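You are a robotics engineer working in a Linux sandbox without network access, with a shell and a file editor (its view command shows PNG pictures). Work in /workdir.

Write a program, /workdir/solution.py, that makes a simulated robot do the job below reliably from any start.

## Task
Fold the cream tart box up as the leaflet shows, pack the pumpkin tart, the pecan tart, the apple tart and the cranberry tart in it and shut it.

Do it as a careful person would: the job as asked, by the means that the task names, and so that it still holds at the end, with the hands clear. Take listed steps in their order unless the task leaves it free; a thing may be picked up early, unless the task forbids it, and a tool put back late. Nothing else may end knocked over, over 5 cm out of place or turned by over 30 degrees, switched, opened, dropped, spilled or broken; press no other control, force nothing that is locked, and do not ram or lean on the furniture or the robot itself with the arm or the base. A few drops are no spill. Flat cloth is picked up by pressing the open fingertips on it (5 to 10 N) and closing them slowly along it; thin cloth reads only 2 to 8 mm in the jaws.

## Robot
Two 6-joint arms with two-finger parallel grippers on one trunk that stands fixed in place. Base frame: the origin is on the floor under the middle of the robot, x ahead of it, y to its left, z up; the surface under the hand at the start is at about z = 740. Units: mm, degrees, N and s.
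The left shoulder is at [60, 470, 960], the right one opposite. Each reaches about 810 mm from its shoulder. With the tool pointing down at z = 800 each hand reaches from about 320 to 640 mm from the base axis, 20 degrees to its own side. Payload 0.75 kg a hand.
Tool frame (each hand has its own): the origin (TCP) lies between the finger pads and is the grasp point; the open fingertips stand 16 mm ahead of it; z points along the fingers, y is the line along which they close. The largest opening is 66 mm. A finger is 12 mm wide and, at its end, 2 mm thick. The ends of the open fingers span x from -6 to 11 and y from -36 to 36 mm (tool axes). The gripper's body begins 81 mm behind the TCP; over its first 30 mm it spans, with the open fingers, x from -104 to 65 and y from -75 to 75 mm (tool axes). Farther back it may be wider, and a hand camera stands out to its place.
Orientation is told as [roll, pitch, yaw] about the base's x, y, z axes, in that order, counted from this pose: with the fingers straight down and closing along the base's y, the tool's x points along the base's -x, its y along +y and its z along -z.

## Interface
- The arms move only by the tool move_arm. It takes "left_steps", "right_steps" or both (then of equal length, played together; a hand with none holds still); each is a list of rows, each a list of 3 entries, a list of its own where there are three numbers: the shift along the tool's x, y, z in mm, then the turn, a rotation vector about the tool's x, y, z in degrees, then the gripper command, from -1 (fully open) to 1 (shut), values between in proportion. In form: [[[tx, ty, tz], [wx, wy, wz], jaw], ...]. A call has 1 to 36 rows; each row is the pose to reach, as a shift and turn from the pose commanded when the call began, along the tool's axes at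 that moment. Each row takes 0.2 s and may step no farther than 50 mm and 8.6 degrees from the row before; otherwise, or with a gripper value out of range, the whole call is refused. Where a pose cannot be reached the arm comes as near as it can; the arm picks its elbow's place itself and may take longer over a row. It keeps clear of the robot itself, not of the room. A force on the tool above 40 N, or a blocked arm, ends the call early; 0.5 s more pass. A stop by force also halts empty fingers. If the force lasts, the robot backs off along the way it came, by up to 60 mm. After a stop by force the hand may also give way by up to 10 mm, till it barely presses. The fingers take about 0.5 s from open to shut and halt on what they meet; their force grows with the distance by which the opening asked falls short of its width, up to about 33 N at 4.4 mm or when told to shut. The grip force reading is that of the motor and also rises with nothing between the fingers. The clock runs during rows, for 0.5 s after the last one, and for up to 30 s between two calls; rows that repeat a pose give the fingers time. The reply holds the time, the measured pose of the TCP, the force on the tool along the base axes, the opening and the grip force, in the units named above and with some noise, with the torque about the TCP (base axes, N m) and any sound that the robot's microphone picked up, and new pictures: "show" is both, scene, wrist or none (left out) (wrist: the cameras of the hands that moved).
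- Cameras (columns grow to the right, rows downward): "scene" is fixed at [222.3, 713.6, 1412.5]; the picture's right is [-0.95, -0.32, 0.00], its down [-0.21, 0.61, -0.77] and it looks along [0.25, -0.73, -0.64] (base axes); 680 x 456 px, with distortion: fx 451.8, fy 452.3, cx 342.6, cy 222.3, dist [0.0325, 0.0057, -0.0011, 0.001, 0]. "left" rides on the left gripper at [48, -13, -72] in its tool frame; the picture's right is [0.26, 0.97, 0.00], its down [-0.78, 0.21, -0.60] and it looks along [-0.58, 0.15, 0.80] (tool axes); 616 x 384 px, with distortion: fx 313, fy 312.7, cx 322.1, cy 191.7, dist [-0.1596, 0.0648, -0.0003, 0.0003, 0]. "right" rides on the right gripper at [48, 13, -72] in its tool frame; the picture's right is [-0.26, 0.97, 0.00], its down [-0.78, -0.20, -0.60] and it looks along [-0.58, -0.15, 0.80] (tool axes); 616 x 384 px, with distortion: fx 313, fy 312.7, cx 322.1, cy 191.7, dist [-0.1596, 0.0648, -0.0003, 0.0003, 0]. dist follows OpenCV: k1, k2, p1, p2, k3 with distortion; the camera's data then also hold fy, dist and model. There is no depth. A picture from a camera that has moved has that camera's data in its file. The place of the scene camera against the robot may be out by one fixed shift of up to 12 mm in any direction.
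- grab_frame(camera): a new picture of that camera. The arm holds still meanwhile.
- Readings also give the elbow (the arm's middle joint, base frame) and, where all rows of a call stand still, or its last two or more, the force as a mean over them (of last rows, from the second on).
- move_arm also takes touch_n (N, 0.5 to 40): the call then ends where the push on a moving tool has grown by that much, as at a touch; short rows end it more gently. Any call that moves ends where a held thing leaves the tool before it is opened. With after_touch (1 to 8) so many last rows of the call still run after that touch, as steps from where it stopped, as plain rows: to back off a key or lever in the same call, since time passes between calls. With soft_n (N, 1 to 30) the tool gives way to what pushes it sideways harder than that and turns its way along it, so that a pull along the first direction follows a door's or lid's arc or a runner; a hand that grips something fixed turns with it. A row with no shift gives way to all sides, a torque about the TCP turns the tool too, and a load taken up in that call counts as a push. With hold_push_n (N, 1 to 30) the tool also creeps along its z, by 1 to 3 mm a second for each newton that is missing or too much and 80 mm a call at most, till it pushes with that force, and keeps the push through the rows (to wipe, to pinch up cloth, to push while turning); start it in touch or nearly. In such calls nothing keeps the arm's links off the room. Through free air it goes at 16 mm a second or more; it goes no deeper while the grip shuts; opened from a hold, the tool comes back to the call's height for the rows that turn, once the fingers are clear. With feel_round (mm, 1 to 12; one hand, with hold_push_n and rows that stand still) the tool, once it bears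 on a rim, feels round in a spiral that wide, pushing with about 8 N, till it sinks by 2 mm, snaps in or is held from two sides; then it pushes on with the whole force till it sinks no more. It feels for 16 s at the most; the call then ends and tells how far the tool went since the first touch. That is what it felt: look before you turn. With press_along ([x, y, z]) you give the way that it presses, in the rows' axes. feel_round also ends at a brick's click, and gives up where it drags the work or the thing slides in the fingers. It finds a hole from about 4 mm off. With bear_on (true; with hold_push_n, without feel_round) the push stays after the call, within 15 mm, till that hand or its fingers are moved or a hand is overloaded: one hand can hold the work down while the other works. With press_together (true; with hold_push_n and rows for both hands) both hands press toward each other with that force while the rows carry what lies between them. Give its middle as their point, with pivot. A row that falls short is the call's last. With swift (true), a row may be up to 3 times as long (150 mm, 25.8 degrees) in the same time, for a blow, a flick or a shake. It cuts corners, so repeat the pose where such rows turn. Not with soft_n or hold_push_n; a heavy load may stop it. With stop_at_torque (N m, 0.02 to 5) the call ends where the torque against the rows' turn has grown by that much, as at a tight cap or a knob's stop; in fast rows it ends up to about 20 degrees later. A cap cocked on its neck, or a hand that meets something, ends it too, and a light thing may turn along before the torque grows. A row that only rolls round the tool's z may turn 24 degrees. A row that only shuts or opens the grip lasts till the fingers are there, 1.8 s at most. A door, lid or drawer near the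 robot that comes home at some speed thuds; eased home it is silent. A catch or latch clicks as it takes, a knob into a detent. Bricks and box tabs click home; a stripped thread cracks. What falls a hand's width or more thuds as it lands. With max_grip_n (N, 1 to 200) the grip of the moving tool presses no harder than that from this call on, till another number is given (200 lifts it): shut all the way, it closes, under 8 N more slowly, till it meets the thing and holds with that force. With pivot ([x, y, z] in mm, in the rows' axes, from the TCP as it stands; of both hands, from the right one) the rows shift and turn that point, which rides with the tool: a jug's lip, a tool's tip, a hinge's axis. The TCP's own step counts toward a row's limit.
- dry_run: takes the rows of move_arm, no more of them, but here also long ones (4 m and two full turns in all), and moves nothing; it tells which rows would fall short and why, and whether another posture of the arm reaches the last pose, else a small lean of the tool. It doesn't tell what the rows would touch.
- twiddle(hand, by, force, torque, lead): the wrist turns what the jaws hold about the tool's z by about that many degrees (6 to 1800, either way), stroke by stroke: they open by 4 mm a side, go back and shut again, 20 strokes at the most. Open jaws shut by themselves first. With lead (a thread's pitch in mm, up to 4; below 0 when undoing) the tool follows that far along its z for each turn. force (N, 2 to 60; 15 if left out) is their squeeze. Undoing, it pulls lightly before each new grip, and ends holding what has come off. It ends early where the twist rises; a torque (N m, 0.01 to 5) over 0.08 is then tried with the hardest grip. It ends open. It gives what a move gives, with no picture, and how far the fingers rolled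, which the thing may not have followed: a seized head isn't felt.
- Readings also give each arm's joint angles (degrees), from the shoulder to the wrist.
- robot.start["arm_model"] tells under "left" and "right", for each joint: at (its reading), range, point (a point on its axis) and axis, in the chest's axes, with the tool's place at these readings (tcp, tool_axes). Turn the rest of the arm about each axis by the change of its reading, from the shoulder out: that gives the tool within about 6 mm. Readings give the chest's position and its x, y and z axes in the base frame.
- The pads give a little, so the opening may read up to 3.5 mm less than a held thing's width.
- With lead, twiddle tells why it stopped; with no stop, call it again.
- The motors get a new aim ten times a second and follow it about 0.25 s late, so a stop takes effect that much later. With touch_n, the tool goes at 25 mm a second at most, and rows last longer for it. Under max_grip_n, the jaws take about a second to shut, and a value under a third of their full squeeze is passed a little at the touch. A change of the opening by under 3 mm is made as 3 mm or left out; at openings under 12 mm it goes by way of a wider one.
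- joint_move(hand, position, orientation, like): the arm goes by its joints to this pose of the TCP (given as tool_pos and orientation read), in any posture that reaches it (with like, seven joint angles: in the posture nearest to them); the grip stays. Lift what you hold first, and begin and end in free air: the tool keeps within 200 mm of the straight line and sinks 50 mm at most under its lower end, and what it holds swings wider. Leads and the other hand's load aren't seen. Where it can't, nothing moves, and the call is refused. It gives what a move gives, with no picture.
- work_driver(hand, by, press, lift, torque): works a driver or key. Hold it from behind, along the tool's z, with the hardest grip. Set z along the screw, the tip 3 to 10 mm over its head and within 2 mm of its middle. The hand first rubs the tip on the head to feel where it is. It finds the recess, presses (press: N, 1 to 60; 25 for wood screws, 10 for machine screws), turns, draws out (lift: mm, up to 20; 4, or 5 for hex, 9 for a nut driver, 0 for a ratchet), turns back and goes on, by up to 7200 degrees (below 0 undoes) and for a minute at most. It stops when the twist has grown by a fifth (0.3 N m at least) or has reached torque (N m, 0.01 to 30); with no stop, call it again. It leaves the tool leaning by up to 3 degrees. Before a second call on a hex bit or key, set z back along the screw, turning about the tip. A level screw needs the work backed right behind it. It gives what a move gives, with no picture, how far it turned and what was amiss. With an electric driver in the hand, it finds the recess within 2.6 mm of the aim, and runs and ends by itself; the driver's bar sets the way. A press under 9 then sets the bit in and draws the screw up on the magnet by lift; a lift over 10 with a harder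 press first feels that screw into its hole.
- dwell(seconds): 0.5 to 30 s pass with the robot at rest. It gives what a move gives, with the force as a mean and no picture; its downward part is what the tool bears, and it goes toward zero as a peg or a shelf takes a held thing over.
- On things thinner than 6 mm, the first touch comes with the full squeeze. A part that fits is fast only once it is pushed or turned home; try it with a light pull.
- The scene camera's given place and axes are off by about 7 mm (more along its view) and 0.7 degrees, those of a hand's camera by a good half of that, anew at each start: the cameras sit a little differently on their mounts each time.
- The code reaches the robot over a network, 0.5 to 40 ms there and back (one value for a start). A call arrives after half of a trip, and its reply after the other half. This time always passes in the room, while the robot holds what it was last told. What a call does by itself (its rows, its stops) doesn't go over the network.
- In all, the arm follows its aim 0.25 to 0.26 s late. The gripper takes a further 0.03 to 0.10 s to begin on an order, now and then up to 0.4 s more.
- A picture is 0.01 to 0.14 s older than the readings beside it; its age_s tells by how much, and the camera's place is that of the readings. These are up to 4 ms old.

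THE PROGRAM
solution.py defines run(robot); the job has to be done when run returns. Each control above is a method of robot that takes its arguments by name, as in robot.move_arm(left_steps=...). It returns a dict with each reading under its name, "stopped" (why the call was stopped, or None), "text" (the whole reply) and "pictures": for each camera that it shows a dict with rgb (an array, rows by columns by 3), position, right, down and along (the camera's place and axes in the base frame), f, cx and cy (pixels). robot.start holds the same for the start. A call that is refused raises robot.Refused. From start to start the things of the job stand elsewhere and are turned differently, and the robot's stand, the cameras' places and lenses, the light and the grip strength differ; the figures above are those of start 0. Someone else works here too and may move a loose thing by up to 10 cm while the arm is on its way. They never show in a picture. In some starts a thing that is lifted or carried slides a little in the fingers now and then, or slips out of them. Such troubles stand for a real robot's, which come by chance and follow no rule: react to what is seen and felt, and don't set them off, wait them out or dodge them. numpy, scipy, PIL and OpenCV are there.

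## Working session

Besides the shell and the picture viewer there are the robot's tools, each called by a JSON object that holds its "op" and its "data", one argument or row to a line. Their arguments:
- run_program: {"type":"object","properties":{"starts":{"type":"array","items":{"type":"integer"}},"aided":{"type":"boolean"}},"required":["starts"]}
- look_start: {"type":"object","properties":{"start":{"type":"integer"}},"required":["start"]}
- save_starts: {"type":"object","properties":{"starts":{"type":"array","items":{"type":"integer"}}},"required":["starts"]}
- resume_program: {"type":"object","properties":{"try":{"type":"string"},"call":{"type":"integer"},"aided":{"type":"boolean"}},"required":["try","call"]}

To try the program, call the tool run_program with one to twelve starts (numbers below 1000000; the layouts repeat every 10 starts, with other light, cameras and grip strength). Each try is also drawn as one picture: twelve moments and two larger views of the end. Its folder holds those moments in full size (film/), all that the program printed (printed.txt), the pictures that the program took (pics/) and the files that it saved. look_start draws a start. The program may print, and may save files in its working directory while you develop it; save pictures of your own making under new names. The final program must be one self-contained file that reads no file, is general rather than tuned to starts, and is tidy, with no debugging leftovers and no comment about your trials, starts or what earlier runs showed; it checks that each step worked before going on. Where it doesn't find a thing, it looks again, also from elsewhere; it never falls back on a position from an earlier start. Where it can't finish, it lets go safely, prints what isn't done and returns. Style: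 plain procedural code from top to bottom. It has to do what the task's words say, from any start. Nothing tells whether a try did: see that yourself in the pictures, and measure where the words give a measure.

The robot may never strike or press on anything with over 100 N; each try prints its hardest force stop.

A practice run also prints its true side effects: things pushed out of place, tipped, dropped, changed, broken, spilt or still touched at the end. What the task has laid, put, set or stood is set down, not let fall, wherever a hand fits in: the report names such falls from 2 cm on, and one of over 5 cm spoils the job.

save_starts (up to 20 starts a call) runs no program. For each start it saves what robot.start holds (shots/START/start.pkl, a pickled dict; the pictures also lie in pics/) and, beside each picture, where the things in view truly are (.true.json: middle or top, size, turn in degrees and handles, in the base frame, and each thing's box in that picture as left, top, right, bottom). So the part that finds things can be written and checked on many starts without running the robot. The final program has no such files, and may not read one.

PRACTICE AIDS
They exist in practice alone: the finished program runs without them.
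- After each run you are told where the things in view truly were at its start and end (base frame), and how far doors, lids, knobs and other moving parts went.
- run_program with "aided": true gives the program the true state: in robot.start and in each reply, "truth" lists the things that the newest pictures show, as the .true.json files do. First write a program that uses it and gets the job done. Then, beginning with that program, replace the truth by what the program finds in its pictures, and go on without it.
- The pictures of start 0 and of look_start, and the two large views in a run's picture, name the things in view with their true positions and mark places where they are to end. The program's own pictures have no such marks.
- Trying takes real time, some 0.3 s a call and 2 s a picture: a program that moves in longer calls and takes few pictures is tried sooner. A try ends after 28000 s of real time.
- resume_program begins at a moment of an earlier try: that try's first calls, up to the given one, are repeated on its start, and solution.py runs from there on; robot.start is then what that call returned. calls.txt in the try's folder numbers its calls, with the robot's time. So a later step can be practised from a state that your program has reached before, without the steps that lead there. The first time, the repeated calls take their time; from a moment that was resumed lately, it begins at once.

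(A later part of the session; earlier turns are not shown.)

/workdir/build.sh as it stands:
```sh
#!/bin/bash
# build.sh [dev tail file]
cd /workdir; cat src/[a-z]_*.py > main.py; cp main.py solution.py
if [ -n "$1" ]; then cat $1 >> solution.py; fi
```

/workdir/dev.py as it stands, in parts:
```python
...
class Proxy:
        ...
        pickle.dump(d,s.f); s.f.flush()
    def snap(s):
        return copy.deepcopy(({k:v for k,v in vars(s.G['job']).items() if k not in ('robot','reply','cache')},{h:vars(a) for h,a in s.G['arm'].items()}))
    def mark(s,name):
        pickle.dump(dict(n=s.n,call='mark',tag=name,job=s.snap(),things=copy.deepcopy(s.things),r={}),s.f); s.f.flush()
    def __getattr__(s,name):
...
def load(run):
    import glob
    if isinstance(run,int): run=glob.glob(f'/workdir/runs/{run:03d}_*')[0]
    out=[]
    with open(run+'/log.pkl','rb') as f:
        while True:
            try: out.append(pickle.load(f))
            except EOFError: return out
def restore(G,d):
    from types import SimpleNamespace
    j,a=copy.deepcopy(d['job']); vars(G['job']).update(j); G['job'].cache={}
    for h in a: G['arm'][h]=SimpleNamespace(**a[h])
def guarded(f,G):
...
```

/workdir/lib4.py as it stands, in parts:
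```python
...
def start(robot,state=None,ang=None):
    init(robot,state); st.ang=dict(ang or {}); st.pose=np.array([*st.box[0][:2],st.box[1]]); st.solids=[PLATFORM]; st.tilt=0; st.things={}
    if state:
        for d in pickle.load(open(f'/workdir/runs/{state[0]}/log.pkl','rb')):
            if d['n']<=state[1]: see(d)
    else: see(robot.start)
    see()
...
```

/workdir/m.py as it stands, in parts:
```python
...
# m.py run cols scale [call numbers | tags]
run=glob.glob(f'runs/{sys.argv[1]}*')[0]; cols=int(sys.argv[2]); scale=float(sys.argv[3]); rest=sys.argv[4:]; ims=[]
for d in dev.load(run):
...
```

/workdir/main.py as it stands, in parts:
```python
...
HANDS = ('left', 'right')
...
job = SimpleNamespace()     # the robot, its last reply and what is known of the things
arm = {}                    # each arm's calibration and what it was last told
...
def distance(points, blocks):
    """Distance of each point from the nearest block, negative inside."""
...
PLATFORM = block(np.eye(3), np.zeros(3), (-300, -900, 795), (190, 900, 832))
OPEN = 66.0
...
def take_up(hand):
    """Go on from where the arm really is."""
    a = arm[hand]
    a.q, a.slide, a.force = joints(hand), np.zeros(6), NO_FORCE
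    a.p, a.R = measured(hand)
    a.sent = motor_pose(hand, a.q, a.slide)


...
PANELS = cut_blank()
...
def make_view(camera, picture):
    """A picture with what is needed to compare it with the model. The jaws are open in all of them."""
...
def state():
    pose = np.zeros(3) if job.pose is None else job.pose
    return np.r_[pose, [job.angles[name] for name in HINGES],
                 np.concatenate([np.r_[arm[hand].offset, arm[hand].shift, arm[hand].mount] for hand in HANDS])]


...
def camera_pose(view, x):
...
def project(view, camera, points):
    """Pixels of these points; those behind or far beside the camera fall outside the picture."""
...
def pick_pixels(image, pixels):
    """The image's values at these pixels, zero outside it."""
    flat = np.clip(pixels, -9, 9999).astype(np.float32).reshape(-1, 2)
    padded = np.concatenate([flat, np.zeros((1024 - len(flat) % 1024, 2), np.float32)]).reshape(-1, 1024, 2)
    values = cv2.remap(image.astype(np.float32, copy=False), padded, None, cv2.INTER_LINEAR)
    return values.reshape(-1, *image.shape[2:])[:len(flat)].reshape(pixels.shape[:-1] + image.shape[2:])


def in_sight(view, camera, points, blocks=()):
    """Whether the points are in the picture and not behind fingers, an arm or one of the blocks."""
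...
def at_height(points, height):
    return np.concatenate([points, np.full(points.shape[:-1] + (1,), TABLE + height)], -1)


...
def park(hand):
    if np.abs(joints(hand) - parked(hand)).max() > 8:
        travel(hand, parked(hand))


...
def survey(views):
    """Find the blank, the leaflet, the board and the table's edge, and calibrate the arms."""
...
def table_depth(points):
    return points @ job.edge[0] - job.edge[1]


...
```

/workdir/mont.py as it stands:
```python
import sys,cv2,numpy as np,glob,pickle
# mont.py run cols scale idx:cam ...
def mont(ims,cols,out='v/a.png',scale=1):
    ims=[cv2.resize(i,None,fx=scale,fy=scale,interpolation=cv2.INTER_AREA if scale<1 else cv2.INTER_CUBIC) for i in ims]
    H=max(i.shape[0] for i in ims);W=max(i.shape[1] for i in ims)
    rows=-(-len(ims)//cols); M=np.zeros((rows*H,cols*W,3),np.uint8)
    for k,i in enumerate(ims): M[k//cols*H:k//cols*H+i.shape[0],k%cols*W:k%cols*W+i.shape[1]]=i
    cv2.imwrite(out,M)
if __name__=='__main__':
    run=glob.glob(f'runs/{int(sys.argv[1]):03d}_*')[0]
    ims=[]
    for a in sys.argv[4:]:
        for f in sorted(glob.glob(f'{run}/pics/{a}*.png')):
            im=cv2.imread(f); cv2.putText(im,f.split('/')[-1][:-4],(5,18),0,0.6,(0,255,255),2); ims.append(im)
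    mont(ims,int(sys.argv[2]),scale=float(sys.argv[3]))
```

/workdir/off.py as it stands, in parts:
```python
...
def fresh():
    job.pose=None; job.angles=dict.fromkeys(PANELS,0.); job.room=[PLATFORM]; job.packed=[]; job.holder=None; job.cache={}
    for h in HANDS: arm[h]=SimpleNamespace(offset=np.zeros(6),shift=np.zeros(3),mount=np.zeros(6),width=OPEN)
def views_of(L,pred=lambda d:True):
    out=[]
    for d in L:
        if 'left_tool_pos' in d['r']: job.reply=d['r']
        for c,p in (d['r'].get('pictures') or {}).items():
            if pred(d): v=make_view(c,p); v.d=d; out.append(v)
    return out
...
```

```bash
cd /workdir; sed -n 385,391p lib4.py; sed -n 435,530p lib4.py; cat t6.py; ls runs | tail -30 | tr '\n' ' '
```

```text
    play({h:[w[:2] for w in way[2:-2]]},step=12,turn=6.5); say('half',h,only); play({h:[way[-2][:2]]},step=12,turn=6.5); say('more',h,only); play({h:[way[-1][:2]]},step=12,turn=6.5,hold=1); say('over',h,only)
    dwell(wait); play({h:[w[:2] for w in way[-2:5:-1]]},step=14,turn=6.5); play({h:[(None,None,jaw_of(25))]}); p,R=st.des[h]; play({h:[(p-R[:,2]*50,R)]}); say('rest',h,only)
def on_face(name,ang,v,off=0,u=0):
    Q,t=fold(st.pose,ang)[name]; return t+Q@[u,v,-1.5-off]
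def straddle(wall,Pa,Pb,along,flip):
    c,o,a,n=hinge_frame(wall); R=across(o,a,n,np.degrees(np.arctan2((Pa-Pb)@n,(Pb-Pa)@o)),along,flip)
    return (Pa+Pb)/2-R@[2.5,0,16],R,np.linalg.norm(Pa-Pb)
def tart_gap(P,c,r=26,hh=10):
    d=np.column_stack([np.hypot(*(P[:,:2]-c[:2]).T)-r,np.abs(P[:,2]-c[2])-hh])
    return (np.linalg.norm(np.maximum(d,0),axis=1)+np.minimum(d.max(1),0)).min()
def disc_solids(c): return [solid(rz(a),np.array(c,float),(-24,-11,-10),(24,11,10)) for a in (0,45,90,135)]
def tart_pose(c,az,lean,low=1):
    R=rz(az)@ry(-lean)@R0; return np.asarray(c,float)+Z*low-R@[2.5,0,11],R
def plan_tart(c,others,slots,placed,h='right'):
    S=panel_solids(fold(st.pose,st.ang)); Sp=S+[s for k in placed for s in disc_solids(k)]; So=[s for k in others for s in disc_solids(k)]; top=None
    for lean in (0,-10,10,-20,20,-28,28,-35,35):
        def opts(cs_,Sx,w):
            for k,cc in enumerate(cs_):
                for az in range(-180,180,10):
                    p,R=tart_pose(cc,az,lean); yield (k*.01+abs(qof(h,p,R)[5])/40 if qof(h,p,R) is not None else 99,(k,az,lean),h,[(p,R,w,Sx,Sx),(p+Z*30,R,w,Sx,Sx),(p+Z*70,R,w,Sx,Sx)],())
        try: a=best(opts([c],So,66),'take'); b=best(opts(slots[:1],Sp,58),'put')
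        except RuntimeError: continue
        if min(judge(h,a[2]),judge(h,b[2]))>2: return a[2],b[2]
    raise RuntimeError('no plan')
def pack(h='right',N=4):
    see(); C=[np.array(st.things[n+' tart']['centre'],float) for n in TARTS]; placed=[]
    for i,(u,v) in enumerate(((28.5,29.5),(-28.5,29.5),(28.5,-27),(-28.5,-27))):
        see(); c=B(u,v,13); a,b=plan_tart(C[i],C[i+1:],[c],placed)
        enter(h,*a[0][:3],TABLE+90); play({h:[a[0][:2]]},step=8); r=play({h:[(None,None,1)]},max_grip_n=N,hold=1); print('grip',r[h+'_opening'],r[h+'_finger_force'])
        w=r[h+'_opening']; play({h:[a[2][:2]]},step=15); r=play({h:[b[2][:2]]},step=25,turn=7); print('carried',r[h+'_opening'],r[h+'_finger_force'])
        play({h:[b[1][:2],(b[0][0]-Z*.5,b[0][1])]},step=8,hold=1); say('down',h,''); print([t for t in st.last['truth'] if t['name']==TARTS[i]+' tart'])
        r=play({h:[(None,None,jaw_of(58))]},hold=2); print('open',r[h+'_opening']); play({h:[b[2][:2]]},step=12,show='wrist'); placed.append(c); see(); t=st.things[TARTS[i]+' tart']; print(inB(t['centre']),t['tilt'])
def tuck(along=0,flip=-1):
    only='BW L LF LLW RLW LBE RBE'; h='right'; lf=70
    A=lambda l,f:{**st.ang,'back wall':88,'lid':l,'lid flap':f}
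    def W(l,f,r,off=0,top=0,s=28): 
        p,R,w=straddle('front wall',on_face('lid',A(l,f),286-s,top),on_face('lid flap',A(l,f),286+r,off),along,flip); return p,R,jaw_of(min(w,66))
    c,o,a,n=hinge_frame('front wall'); R1=across(o,a,n,25,along,flip)
    way=[W(54,lf,32,14,8),W(62,lf,32,14),W(70,lf,32,10),W(70,lf,32),W(71,90,32),W(72,104,32),W(77,100,28),W(81,96,20)]
    top=[(touch('lid',A(l,90),(0,286-16),R1,0,0),R1,1) for l in (66,80,85,91)]
    p,R=st.des['left']; play({'left':[(p+D(0,9,-2),R)]},step=4,hold=1); say('backed','left',only)
    p1,R=st.des[h]; play({h:[(p1+o*15,R),(p1+o*40+Z*40,R),(way[0][0]+o*20,*way[0][1:]),way[0]]},step=15); say('corner',h,only)
    for f in way[1:3]: play({h:[f]},step=8,turn=3); say('down',h,only)
    play({'left':[(p+D(0,2,4),st.des['left'][1])]},step=4,hold=1); say('rear','left',only)
    for f in way[3:]: play({h:[f]},step=5,turn=3); say('flap',h,only)
    grab('scene')
    p,R=st.des[h]; play({h:[(p-R[:,2]*30,R)]+top[:2]},step=15); say('top',h,only)
    for f in top[2:]: play({h:[f]},step=4); say('down',h,only)
    play({h:[(None,None,None,-10*Z)]},hold=2); say('press',h,only); grab('scene')
    p,R=st.des['left']; play({'left':[(p-R[:,2]*60+Z*40,R)]}); say('left off',h,only)
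    let_go(h); say('rest'); dwell(10); say('rest'); park('left'); grab('scene')
def plan_shut():
    c,o,a,n=hinge_frame('back wall'); a0=np.array([st.ang[k] for k in LID[:2]]); opts=[]; h='left'; skip=LID+WINGS; lf=st.ang['lid flap']
    A=lambda bw,l,f=None:{**st.ang,'back wall':bw,'lid':l,'lid flap':f or lf}
    for along,flip in itertools.product((0,-12,12,-24,24),(1,-1)):
        way=[]; m=lambda t:np.maximum(a0,t)
        for th,s,out in ((a0-[4,2],175,66),(a0-[4,2],130,66),(m((35,12)),130,66),(m((55,16)),130,66),(m((72,21)),110,66),(m((84,24)),80,66),((89,28),58,62),((90,38),58,55),((90,48),60,48),((90,57),66,42),((90,63),80,38),((89,68),92,35)):
            R=across(o,a,n,out,along,flip); ang=A(*th); T=fold(st.pose,ang); p=touch('lid',ang,(0,134+min(s,130)),R,0,0)+T['lid'][0][:,1]*max(0,s-130)
            way.append((p,R,0,panel_solids(T,skip),panel_solids(T)))
        p=touch('back wall',A(89,70),(0,81.5+36),R,0,0)
        way+=[(q,R,0,*way[-1][3:]) for q in (way[-1][0]+Z*12+o*20,p+o*18+Z*45,p+o*12,p)]
        opts.append((abs(along)/6,(along,flip),h,way,()))
    rear=best(opts,'shut rear')[2]
    c,o,a,n=hinge_frame('front wall'); opts=[]; h='right'; skip=FRONT+('lid','lid flap')
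    for along,flip in itertools.product((0,-12,12,-24,24),(1,-1)):
        R=across(o,a,n,45,along,flip); T=fold(st.pose,A(90,62)); S=(panel_solids(T,FRONT),panel_solids(T))
        p=touch('front wall',st.ang,(0,-81.5-38),R,0,0); way=[(q,R,0,*S) for q in (p+o*15,p,p+o*35,p+o*35+Z*70)]
        for l,f,r,off,top in ((60,lf,32,10,12),(70,lf,32,10,0),(70,lf,32,0,0),(71,90,32,0,0),(72,103,32,0,0),(77,100,28,0,0),(81,95,20,0,0)):
            ang=A(88,l,f); T=fold(st.pose,ang)
            way.append(straddle('front wall',on_face('lid',ang,286-24,top),on_face('lid flap',ang,286+r,off),along,flip)+(panel_solids(T,skip),panel_solids(T)))
        R=across(o,a,n,15,along,flip)
        for l in (81,86,90):
            ang=A(90,l,90); T=fold(st.pose,ang); way.append((touch('lid',ang,(0,286-24),R,52,-flip),R,52,panel_solids(T,skip),panel_solids(T)))
        opts.append((abs(along)/6,(along,flip),h,way,()))
    return rear,best(opts,'shut front')[2]
def shut(rear,front):
    only='BW L LF LLW RLW LBE RBE'; L,Rt='left','right'; rear,front=J(rear),J(front)
    enter(Rt,*front[0][:2],0); play({Rt:front[:2]},step=8); say('stop',Rt,only); st.held=Rt
    sync(L,rear[0][0]+Z*60+D(0,20,0),rear[0][1]); play({L:[(None,None,1)]}); play({L:rear[:3]},step=20)
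    for k in (slice(3,7),slice(7,9),slice(9,10),slice(10,12)): play({L:rear[k]},step=10,turn=4); say('lid',L,only)
    play({Rt:front[2:3]},step=6); say('stop off',L,only)
    play({Rt:front[3:5]},step=15); say('above',Rt,only); play({Rt:front[5:6]},step=6); say('on',Rt,only)
    play({L:rear[12:]},step=12); say('behind',L,only)
    for f in front[6:11]: play({Rt:[f]},step=5,turn=3); say('flap',Rt,only)
    grab('scene')
    for f in front[11:]: play({Rt:[f]},step=4,turn=4); say('down',Rt,only)
    play({Rt:[(None,None,None,-10*Z)]},hold=2); say('press',Rt,only); grab('scene')
    p,R=st.des[L]; play({L:[(p+D(0,60,0),R),(p+D(0,150,60),R)]}); say('left off',Rt,only)
    play({Rt:[(None,None,None,0*Z)]}); p,R=st.des[Rt]; play({Rt:[(p+Z*20,R)]},step=4); say('lifted',Rt,only); dwell(10); say('rest'); grab('scene')
from off import *
np.set_printoptions(precision=2)
C=pickle.load(open('cal.pkl','rb')); ims=[]
for run in sorted(glob.glob('runs/069*')):
    fresh(); L=dev.load(run); x,sl=C[run]; adopt(x)
    for h in HANDS: arm[h].offset,arm[h].shift,arm[h].mount=np.split(x[FIXES[h]],[6,9])
    V=[v for v in views_of(L) if v.camera!='scene']; T={}
    for d in L:
        for t in d['r'].get('truth') or []: T[t['name']]=t
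    b=T['serving board']; Q,t=frame([*b['centre'][:2],b['yaw']]); n=0; acc={}
    for v in V:
        cam=camera_pose(v,x)
        for name in ('pumpkin','pecan','apple','cranberry','board'):
            if name=='board': P=t+np.array([(0,0,12),(0,85,12),(0,-85,12),(72,0,12),(-72,0,12.)])@Q.T
            else:
                P=lattice(np.arange(-14,15,2),np.arange(-14,15,2),(8,)); r=np.hypot(*P[:,:2].T); P=P[(r<15)&(r>7)]+T[name+' tart']['centre']
            if in_sight(v,cam,P).all(): acc.setdefault(name,[]).append(np.median(pick_pixels(colours(v),project(v,cam,P)),0))
        P=t+np.stack(np.meshgrid(np.arange(-110,110,.6),np.arange(-110,110,.6),[29.]),-1)[:,:,0]@Q.T
        if in_sight(v,cam,P[::20,::20]).mean()>.7 and n<3 and v.d['tag']!='cal':
            n+=1; im=np.ascontiguousarray(pick_pixels(v.rgb,project(v,cam,P))[...,::-1]).astype(np.uint8)
            for name in ('pumpkin','pecan','apple','cranberry'):
                c=((np.array(T[name+' tart']['centre'])-t)@Q)[:2]; cv2.circle(im,tuple(((c+110)/.6).astype(int)),int(26/.6),(0,255,0))
            ims.append(im)
    for k,a in acc.items(): a=np.array(a); a=np.c_[a[:,1],a[:,0]-a[:,1],a[:,1]-a[:,2]]; print(run[-7:],k,len(a),np.median(a,0),a.std(0))
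mont(ims,4)
043_start0 044_start0 045_start0 046_start0 047_start0 048_start0 049_start0 050_start0 051_start0 052_start0 053_start0 054_start0 055_start0 056_start0 057_start0 058_start0 059_start0 060_start0 061_start0 062_start0 063_start0 064_start0 065_start0 066_start0 067_start0 068_start0 069_start1 069_start13 069_start5 069_start8 
```

View /workdir/start0/pics/000_scene.png

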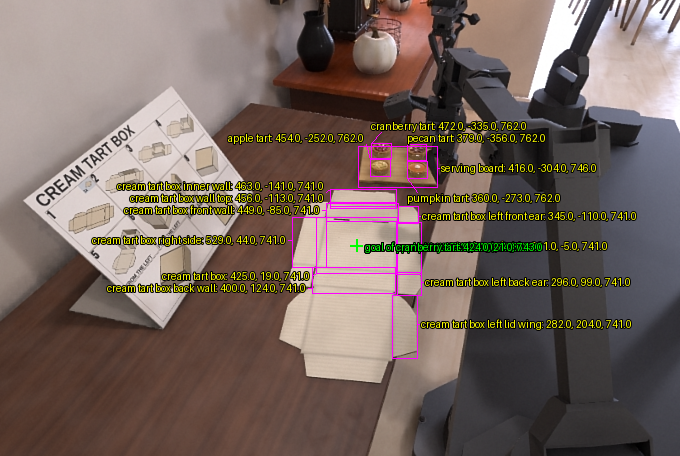

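```bash
cd /workdir; cat > src/z_run.py <<'EOF'


# ---------------------------------------------------------------- the job

def begin(robot):
    vars(job).update(robot=robot, reply=robot.start, clicks=0, slips=0, looks=0, holder=None, locked=False,
                     pose=None, angles=dict.fromkeys(PANELS, 0.0), room=[PLATFORM], packed=[], cache={})
    for hand in HANDS:
        arm[hand] = SimpleNamespace(offset=np.zeros(6), shift=np.zeros(3), mount=np.zeros(6), width=OPEN)
        take_up(hand)
    job.first_views = {camera: make_view(camera, picture) for camera, picture in robot.start['pictures'].items()}
EOF
cat > tail_survey.py <<'EOF'

import sys; sys.path.insert(0,'/workdir')
import dev
def trial(robot):
    begin(robot)
    survey([job.first_views['scene']])
    for h in HANDS: park(h)
    robot.mark('surveyed')
    b=robot.things['cream tart box']; print('pose',job.pose,b['centre'],b['yaw'])
    b=robot.things['serving board']; print('board',job.board,b['centre'],b['yaw'])
    print('edge',np.round(job.edge[0],2).tolist(),job.edge[1],'leaflet',job.fixed[1][1])
    for h in HANDS: print(h,arm[h].offset,arm[h].shift,arm[h].mount)
run=dev.guarded(trial,globals())
EOF
sed -i "s/if k not in ('robot','reply','cache')/if k not in ('robot','reply','cache')+(() if full else ('first_views',))/; s/def snap(s):/def snap(s,full=False):/; s/tag=name,job=s.snap()/tag=name,job=s.snap(True)/" dev.py
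./build.sh tail_survey.py; python -c "import solution"
```

```text
(no output)
```

{"op": "run_program", "data": {
  "starts": [0,5],
  "aided": true
}}

```text
start 0: the program ran to its end; ended at 86 s after 70 calls; force stops 0; side effects: none; picture: runs/070_start0/film.png
truly, at the start (base frame, mm): cream tart box middle [425.0, 19.0, 741.0], turned 13.0 degrees; pumpkin tart middle [360.0, -273.0, 762.0], turned -77.0 degrees; cream tart box inside top [424.0, 21.0, 743.0], turned 13.0 degrees; pecan tart middle [379.0, -356.0, 762.0], turned -37.0 degrees; apple tart middle [454.0, -252.0, 762.0], turned 3.0 degrees; cranberry tart middle [472.0, -335.0, 762.0], turned 43.0 degrees; cream tart box left side middle [321.0, -5.0, 741.0], turned to 0.0 degrees (shut 90.0, open 0.0); cream tart box left front ear middle [345.0, -110.0, 741.0], turned to -0.0 degrees (shut 90.0, open 0.0); cream tart box left back ear middle [296.0, 99.0, 741.0], turned to 0.0 degrees (shut 90.0, open 0.0); cream tart box front wall middle [449.0, -85.0, 741.0], turned to -0.0 degrees (shut 90.0, open 0.0); cream tart box back wall middle [400.0, 124.0, 741.0], turned to -0.0 degrees (shut 90.0, open 0.0); cream tart box wall top middle [456.0, -113.0, 741.0], turned to -0.0 degrees (shut 90.0, open 0.0); cream tart box inner wall middle [463.0, -141.0, 741.0], turned to -0.0 degrees (shut 90.0, open 0.0); cream tart box left lid wing middle [282.0, 204.0, 741.0], turned to 0.0 degrees (shut 90.0, open 0.0); serving board middle [416.0, -304.0, 746.0], turned -77.0 degrees; cream tart box right side middle [529.0, 44.0, 741.0], turned to -0.0 degrees (shut 90.0, open 0.0)
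truly, at the end (base frame, mm): cream tart box middle [425.0, 19.0, 741.0], turned 13.0 degrees; pumpkin tart middle [360.0, -273.0, 762.0], turned -77.0 degrees; cream tart box inside top [424.0, 21.0, 743.0], turned 13.0 degrees; pecan tart middle [379.0, -356.0, 762.0], turned -37.0 degrees; apple tart middle [454.0, -252.0, 762.0], turned 3.0 degrees; cranberry tart middle [472.0, -335.0, 762.0], turned 43.0 degrees; cream tart box lid flap middle [355.0, 318.0, 741.0], turned to 0.0 degrees (shut 90.0, open 0.0); serving board middle [416.0, -304.0, 746.0], turned -77.0 degrees; cream tart box lid middle [377.0, 223.0, 741.0], turned to 0.0 degrees (shut 90.0, open 0.0); cream tart box left lid wing middle [282.0, 204.0, 741.0], turned to 0.0 degrees (shut 90.0, open 0.0); cream tart box right lid wing middle [470.0, 248.0, 741.0], turned to 0.0 degrees (shut 90.0, open 0.0); cream tart box back wall middle [400.0, 124.0, 741.0], turned to -0.0 degrees (shut 90.0, open 0.0); cream tart box left front ear middle [345.0, -110.0, 741.0], turned to -0.0 degrees (shut 90.0, open 0.0); cream tart box inner wall middle [463.0, -141.0, 741.0], turned to -0.0 degrees (shut 90.0, open 0.0); cream tart box left back ear middle [296.0, 99.0, 741.0], turned to 0.0 degrees (shut 90.0, open 0.0); cream tart box wall top middle [456.0, -113.0, 741.0], turned to -0.0 degrees (shut 90.0, open 0.0)
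truly, parts that move: cream tart box left side turns from 90 (shut) to 0 (open) degrees: 0 at the start, 0 to 0 on the way, 0 at the end; cream tart box left front ear turns from 90 (shut) to 0 (open) degrees: -0 at the start, -0 to -0 on the way, -0 at the end; cream tart box left back ear turns from 90 (shut) to 0 (open) degrees: 0 at the start, 0 to 0 on the way, 0 at the end; cream tart box front wall turns from 90 (shut) to 0 (open) degrees: -0 at the start, -0 to -0 on the way, -0 at the end; cream tart box back wall turns from 90 (shut) to 0 (open) degrees: -0 at the start, -0 to -0 on the way, -0 at the end; cream tart box wall top turns from 90 (shut) to 0 (open) degrees: -0 at the start, -0 to -0 on the way, -0 at the end; cream tart box inner wall turns from 90 (shut) to 0 (open) degrees: -0 at the start, -0 to -0 on the way, -0 at the end; cream tart box left lid wing turns from 90 (shut) to 0 (open) degrees: 0 at the start, 0 to 0 on the way, 0 at the end

start 5: the program ran to its end; ended at 85 s after 71 calls; force stops 0; side effects: none; picture: runs/070_start5/film.png
truly, at the start (base frame, mm): cream tart box middle [314.0, 139.0, 741.0], turned 15.0 degrees; pumpkin tart middle [510.0, -91.0, 762.0], turned -43.0 degrees; cream tart box inside top [314.0, 140.0, 743.0], turned 15.0 degrees; pecan tart middle [573.0, -149.0, 762.0], turned -3.0 degrees; apple tart middle [575.0, -20.0, 762.0], turned 37.0 degrees; cranberry tart middle [638.0, -78.0, 762.0], turned 77.0 degrees; cream tart box inner wall middle [358.0, -20.0, 741.0], turned to 0.0 degrees (shut 90.0, open 0.0); cream tart box wall top middle [350.0, 7.0, 741.0], turned to -0.0 degrees (shut 90.0, open 0.0); cream tart box front wall middle [342.0, 35.0, 741.0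], turned to -0.0 degrees (shut 90.0, open 0.0); serving board middle [574.0, -85.0, 746.0], turned -43.0 degrees; cream tart box right side middle [417.0, 167.0, 741.0], turned to -0.0 degrees (shut 90.0, open 0.0); cream tart box left front ear middle [239.0, 7.0, 741.0], turned to -0.0 degrees (shut 90.0, open 0.0); cream tart box right front ear middle [446.0, 63.0, 741.0], turned to -0.0 degrees (shut 90.0, open 0.0); cream tart box back wall middle [286.0, 242.0, 741.0], turned to -0.0 degrees (shut 90.0, open 0.0); cream tart box left side middle [211.0, 110.0, 741.0], turned to -0.0 degrees (shut 90.0, open 0.0); cream tart box right back ear middle [389.0, 270.0, 741.0], turned to 0.0 degrees (shut 90.0, open 0.0)
truly, at the end (base frame, mm): cream tart box middle [314.0, 139.0, 741.0], turned 15.0 degrees; pumpkin tart middle [510.0, -91.0, 762.0], turned -43.0 degrees; cream tart box inside top [314.0, 140.0, 743.0], turned 15.0 degrees; pecan tart middle [573.0, -149.0, 762.0], turned -3.0 degrees; apple tart middle [575.0, -20.0, 762.0], turned 37.0 degrees; cranberry tart middle [638.0, -78.0, 762.0], turned 77.0 degrees; cream tart box right lid wing middle [351.0, 369.0, 741.0], turned to 0.0 degrees (shut 90.0, open 0.0); cream tart box lid middle [259.0, 340.0, 741.0], turned to 0.0 degrees (shut 90.0, open 0.0); cream tart box right back ear middle [389.0, 270.0, 741.0], turned to 0.0 degrees (shut 90.0, open 0.0); cream tart box back wall middle [286.0, 242.0, 741.0], turned to -0.0 degrees (shut 90.0, open 0.0); cream tart box lid flap middle [233.0, 434.0, 741.0], turned to 0.0 degrees (shut 90.0, open 0.0); cream tart box right side middle [417.0, 167.0, 741.0], turned to -0.0 degrees (shut 90.0, open 0.0); box leaflet middle [606.0, 402.0,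 873.0], turned -57.0 degrees; cream tart box left side middle [211.0, 110.0, 741.0], turned to -0.0 degrees (shut 90.0, open 0.0); cream tart box right front ear middle [446.0, 63.0, 741.0], turned to -0.0 degrees (shut 90.0, open 0.0); cream tart box front wall middle [342.0, 35.0, 741.0], turned to -0.0 degrees (shut 90.0, open 0.0)
truly, parts that move: cream tart box inner wall turns from 90 (shut) to 0 (open) degrees: 0 at the start, 0 to 0 on the way, 0 at the end; cream tart box wall top turns from 90 (shut) to 0 (open) degrees: -0 at the start, -0 to -0 on the way, -0 at the end; cream tart box front wall turns from 90 (shut) to 0 (open) degrees: -0 at the start, -0 to -0 on the way, -0 at the end; cream tart box right side turns from 90 (shut) to 0 (open) degrees: -0 at the start, -0 to -0 on the way, -0 at the end; cream tart box left front ear turns from 90 (shut) to 0 (open) degrees: -0 at the start, -0 to -0 on the way, -0 at the end; cream tart box right front ear turns from 90 (shut) to 0 (open) degrees: -0 at the start, -0 to -0 on the way, -0 at the end; cream tart box back wall turns from 90 (shut) to 0 (open) degrees: -0 at the start, -0 to -0 on the way, -0 at the end; cream tart box left side turns from 90 (shut) to 0 (open) degrees: -0 at the start, -0 to -0 on the way, -0 at the end
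```

```bash
cd /workdir; cat > o.sh <<'EOF'
#!/bin/bash
# o.sh [run number] [tail lines]
n=${1:-$(ls /workdir/runs | tail -1 | cut -c1-3)}
for r in /workdir/runs/${n}_*; do echo "== $(basename $r)"; tail -n ${2:-60} $r/out.txt | cut -c1-260; done
EOF
./o.sh
```

```text
== 070_start0
pose [433.2  19.3  13. ] [425.0, 19.0, 741.0] 13.0
board [ 420. -304.  -78.] [416.0, -304.0, 746.0] -77.0
edge [1.0, 0.0, 0.0] 294.0 leaflet [790.5 140.2 872.3]
left [-0.1  0.3 -0.2 -0.  -2.1  5. ] [ 0.5  0.2 -0.9] [ 0.2  0.   7.4  0.4 -0.2 -0.2]
right [ 0.  -0.  -0.3  0.  -2.3  4.4] [-1.1 -0.3 -0.8] [-1.1 -0.4 -0.8 -0.2  0.   0.1]
calls 70 robot s 86.1 real s 135 cpu 15 00:59:56
== 070_start5
pose [317.3 140.9  15.5] [314.0, 139.0, 741.0] 15.0
board [576. -76. -42.] [574.0, -85.0, 746.0] -43.0
edge [0.71, 0.71, 0.0] 180.0 leaflet [592.  396.6 872.3]
left [ 0.6  0.1  0.1 -2.4 -1.7 -2.2] [-3.1  0.1  0. ] [ 2.2 -1.3  6.5 -0.  -0.  -0. ]
right [-1.   0.  -0.   3.7 -0.6 -1.5] [ 3.6 -0.3  0.9] [-0.9 -0.4 -6.8 -0.4 -0.1 -0.1]
calls 71 robot s 84.9 real s 137 cpu 15 00:59:55
```

```bash
cd /workdir; cat > t7.py <<'EOF'
from off import *
import sys
ims=[]
for run in sorted(glob.glob(f'runs/{sys.argv[1]}*')):
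    fresh(); L=dev.load(run); d=[d for d in L if d['tag']=='surveyed'][0]; dev.restore(vars(M),d)
    V=views_of(L); x=state(); P=at_height(np.stack(np.meshgrid(np.arange(900,0,-3.),np.arange(700,-600,-3.),indexing='ij'),-1),0); acc=[]
    for v in V:
        cam=camera_pose(v,x); im=pick_pixels(v.rgb,project(v,cam,P)); im[~in_sight(v,cam,P)]=np.nan; acc.append(im)
    import warnings; warnings.simplefilter('ignore')
    im=np.ascontiguousarray(np.nan_to_num(np.nanmedian(acc,0))[...,::-1]).astype(np.uint8)
    im[np.abs(table_depth(P))<2]=(0,255,0)
    for b in job.room: im[np.abs(distance(P+[0,0,5],[b])-2)<2]=(0,0,255)
    cv2.putText(im,run[5:],(5,22),0,.7,(0,255,255),2); ims.append(im)
mont(ims,min(4,len(ims)))
EOF
python t7.py 070
```

```text
(no output)
```

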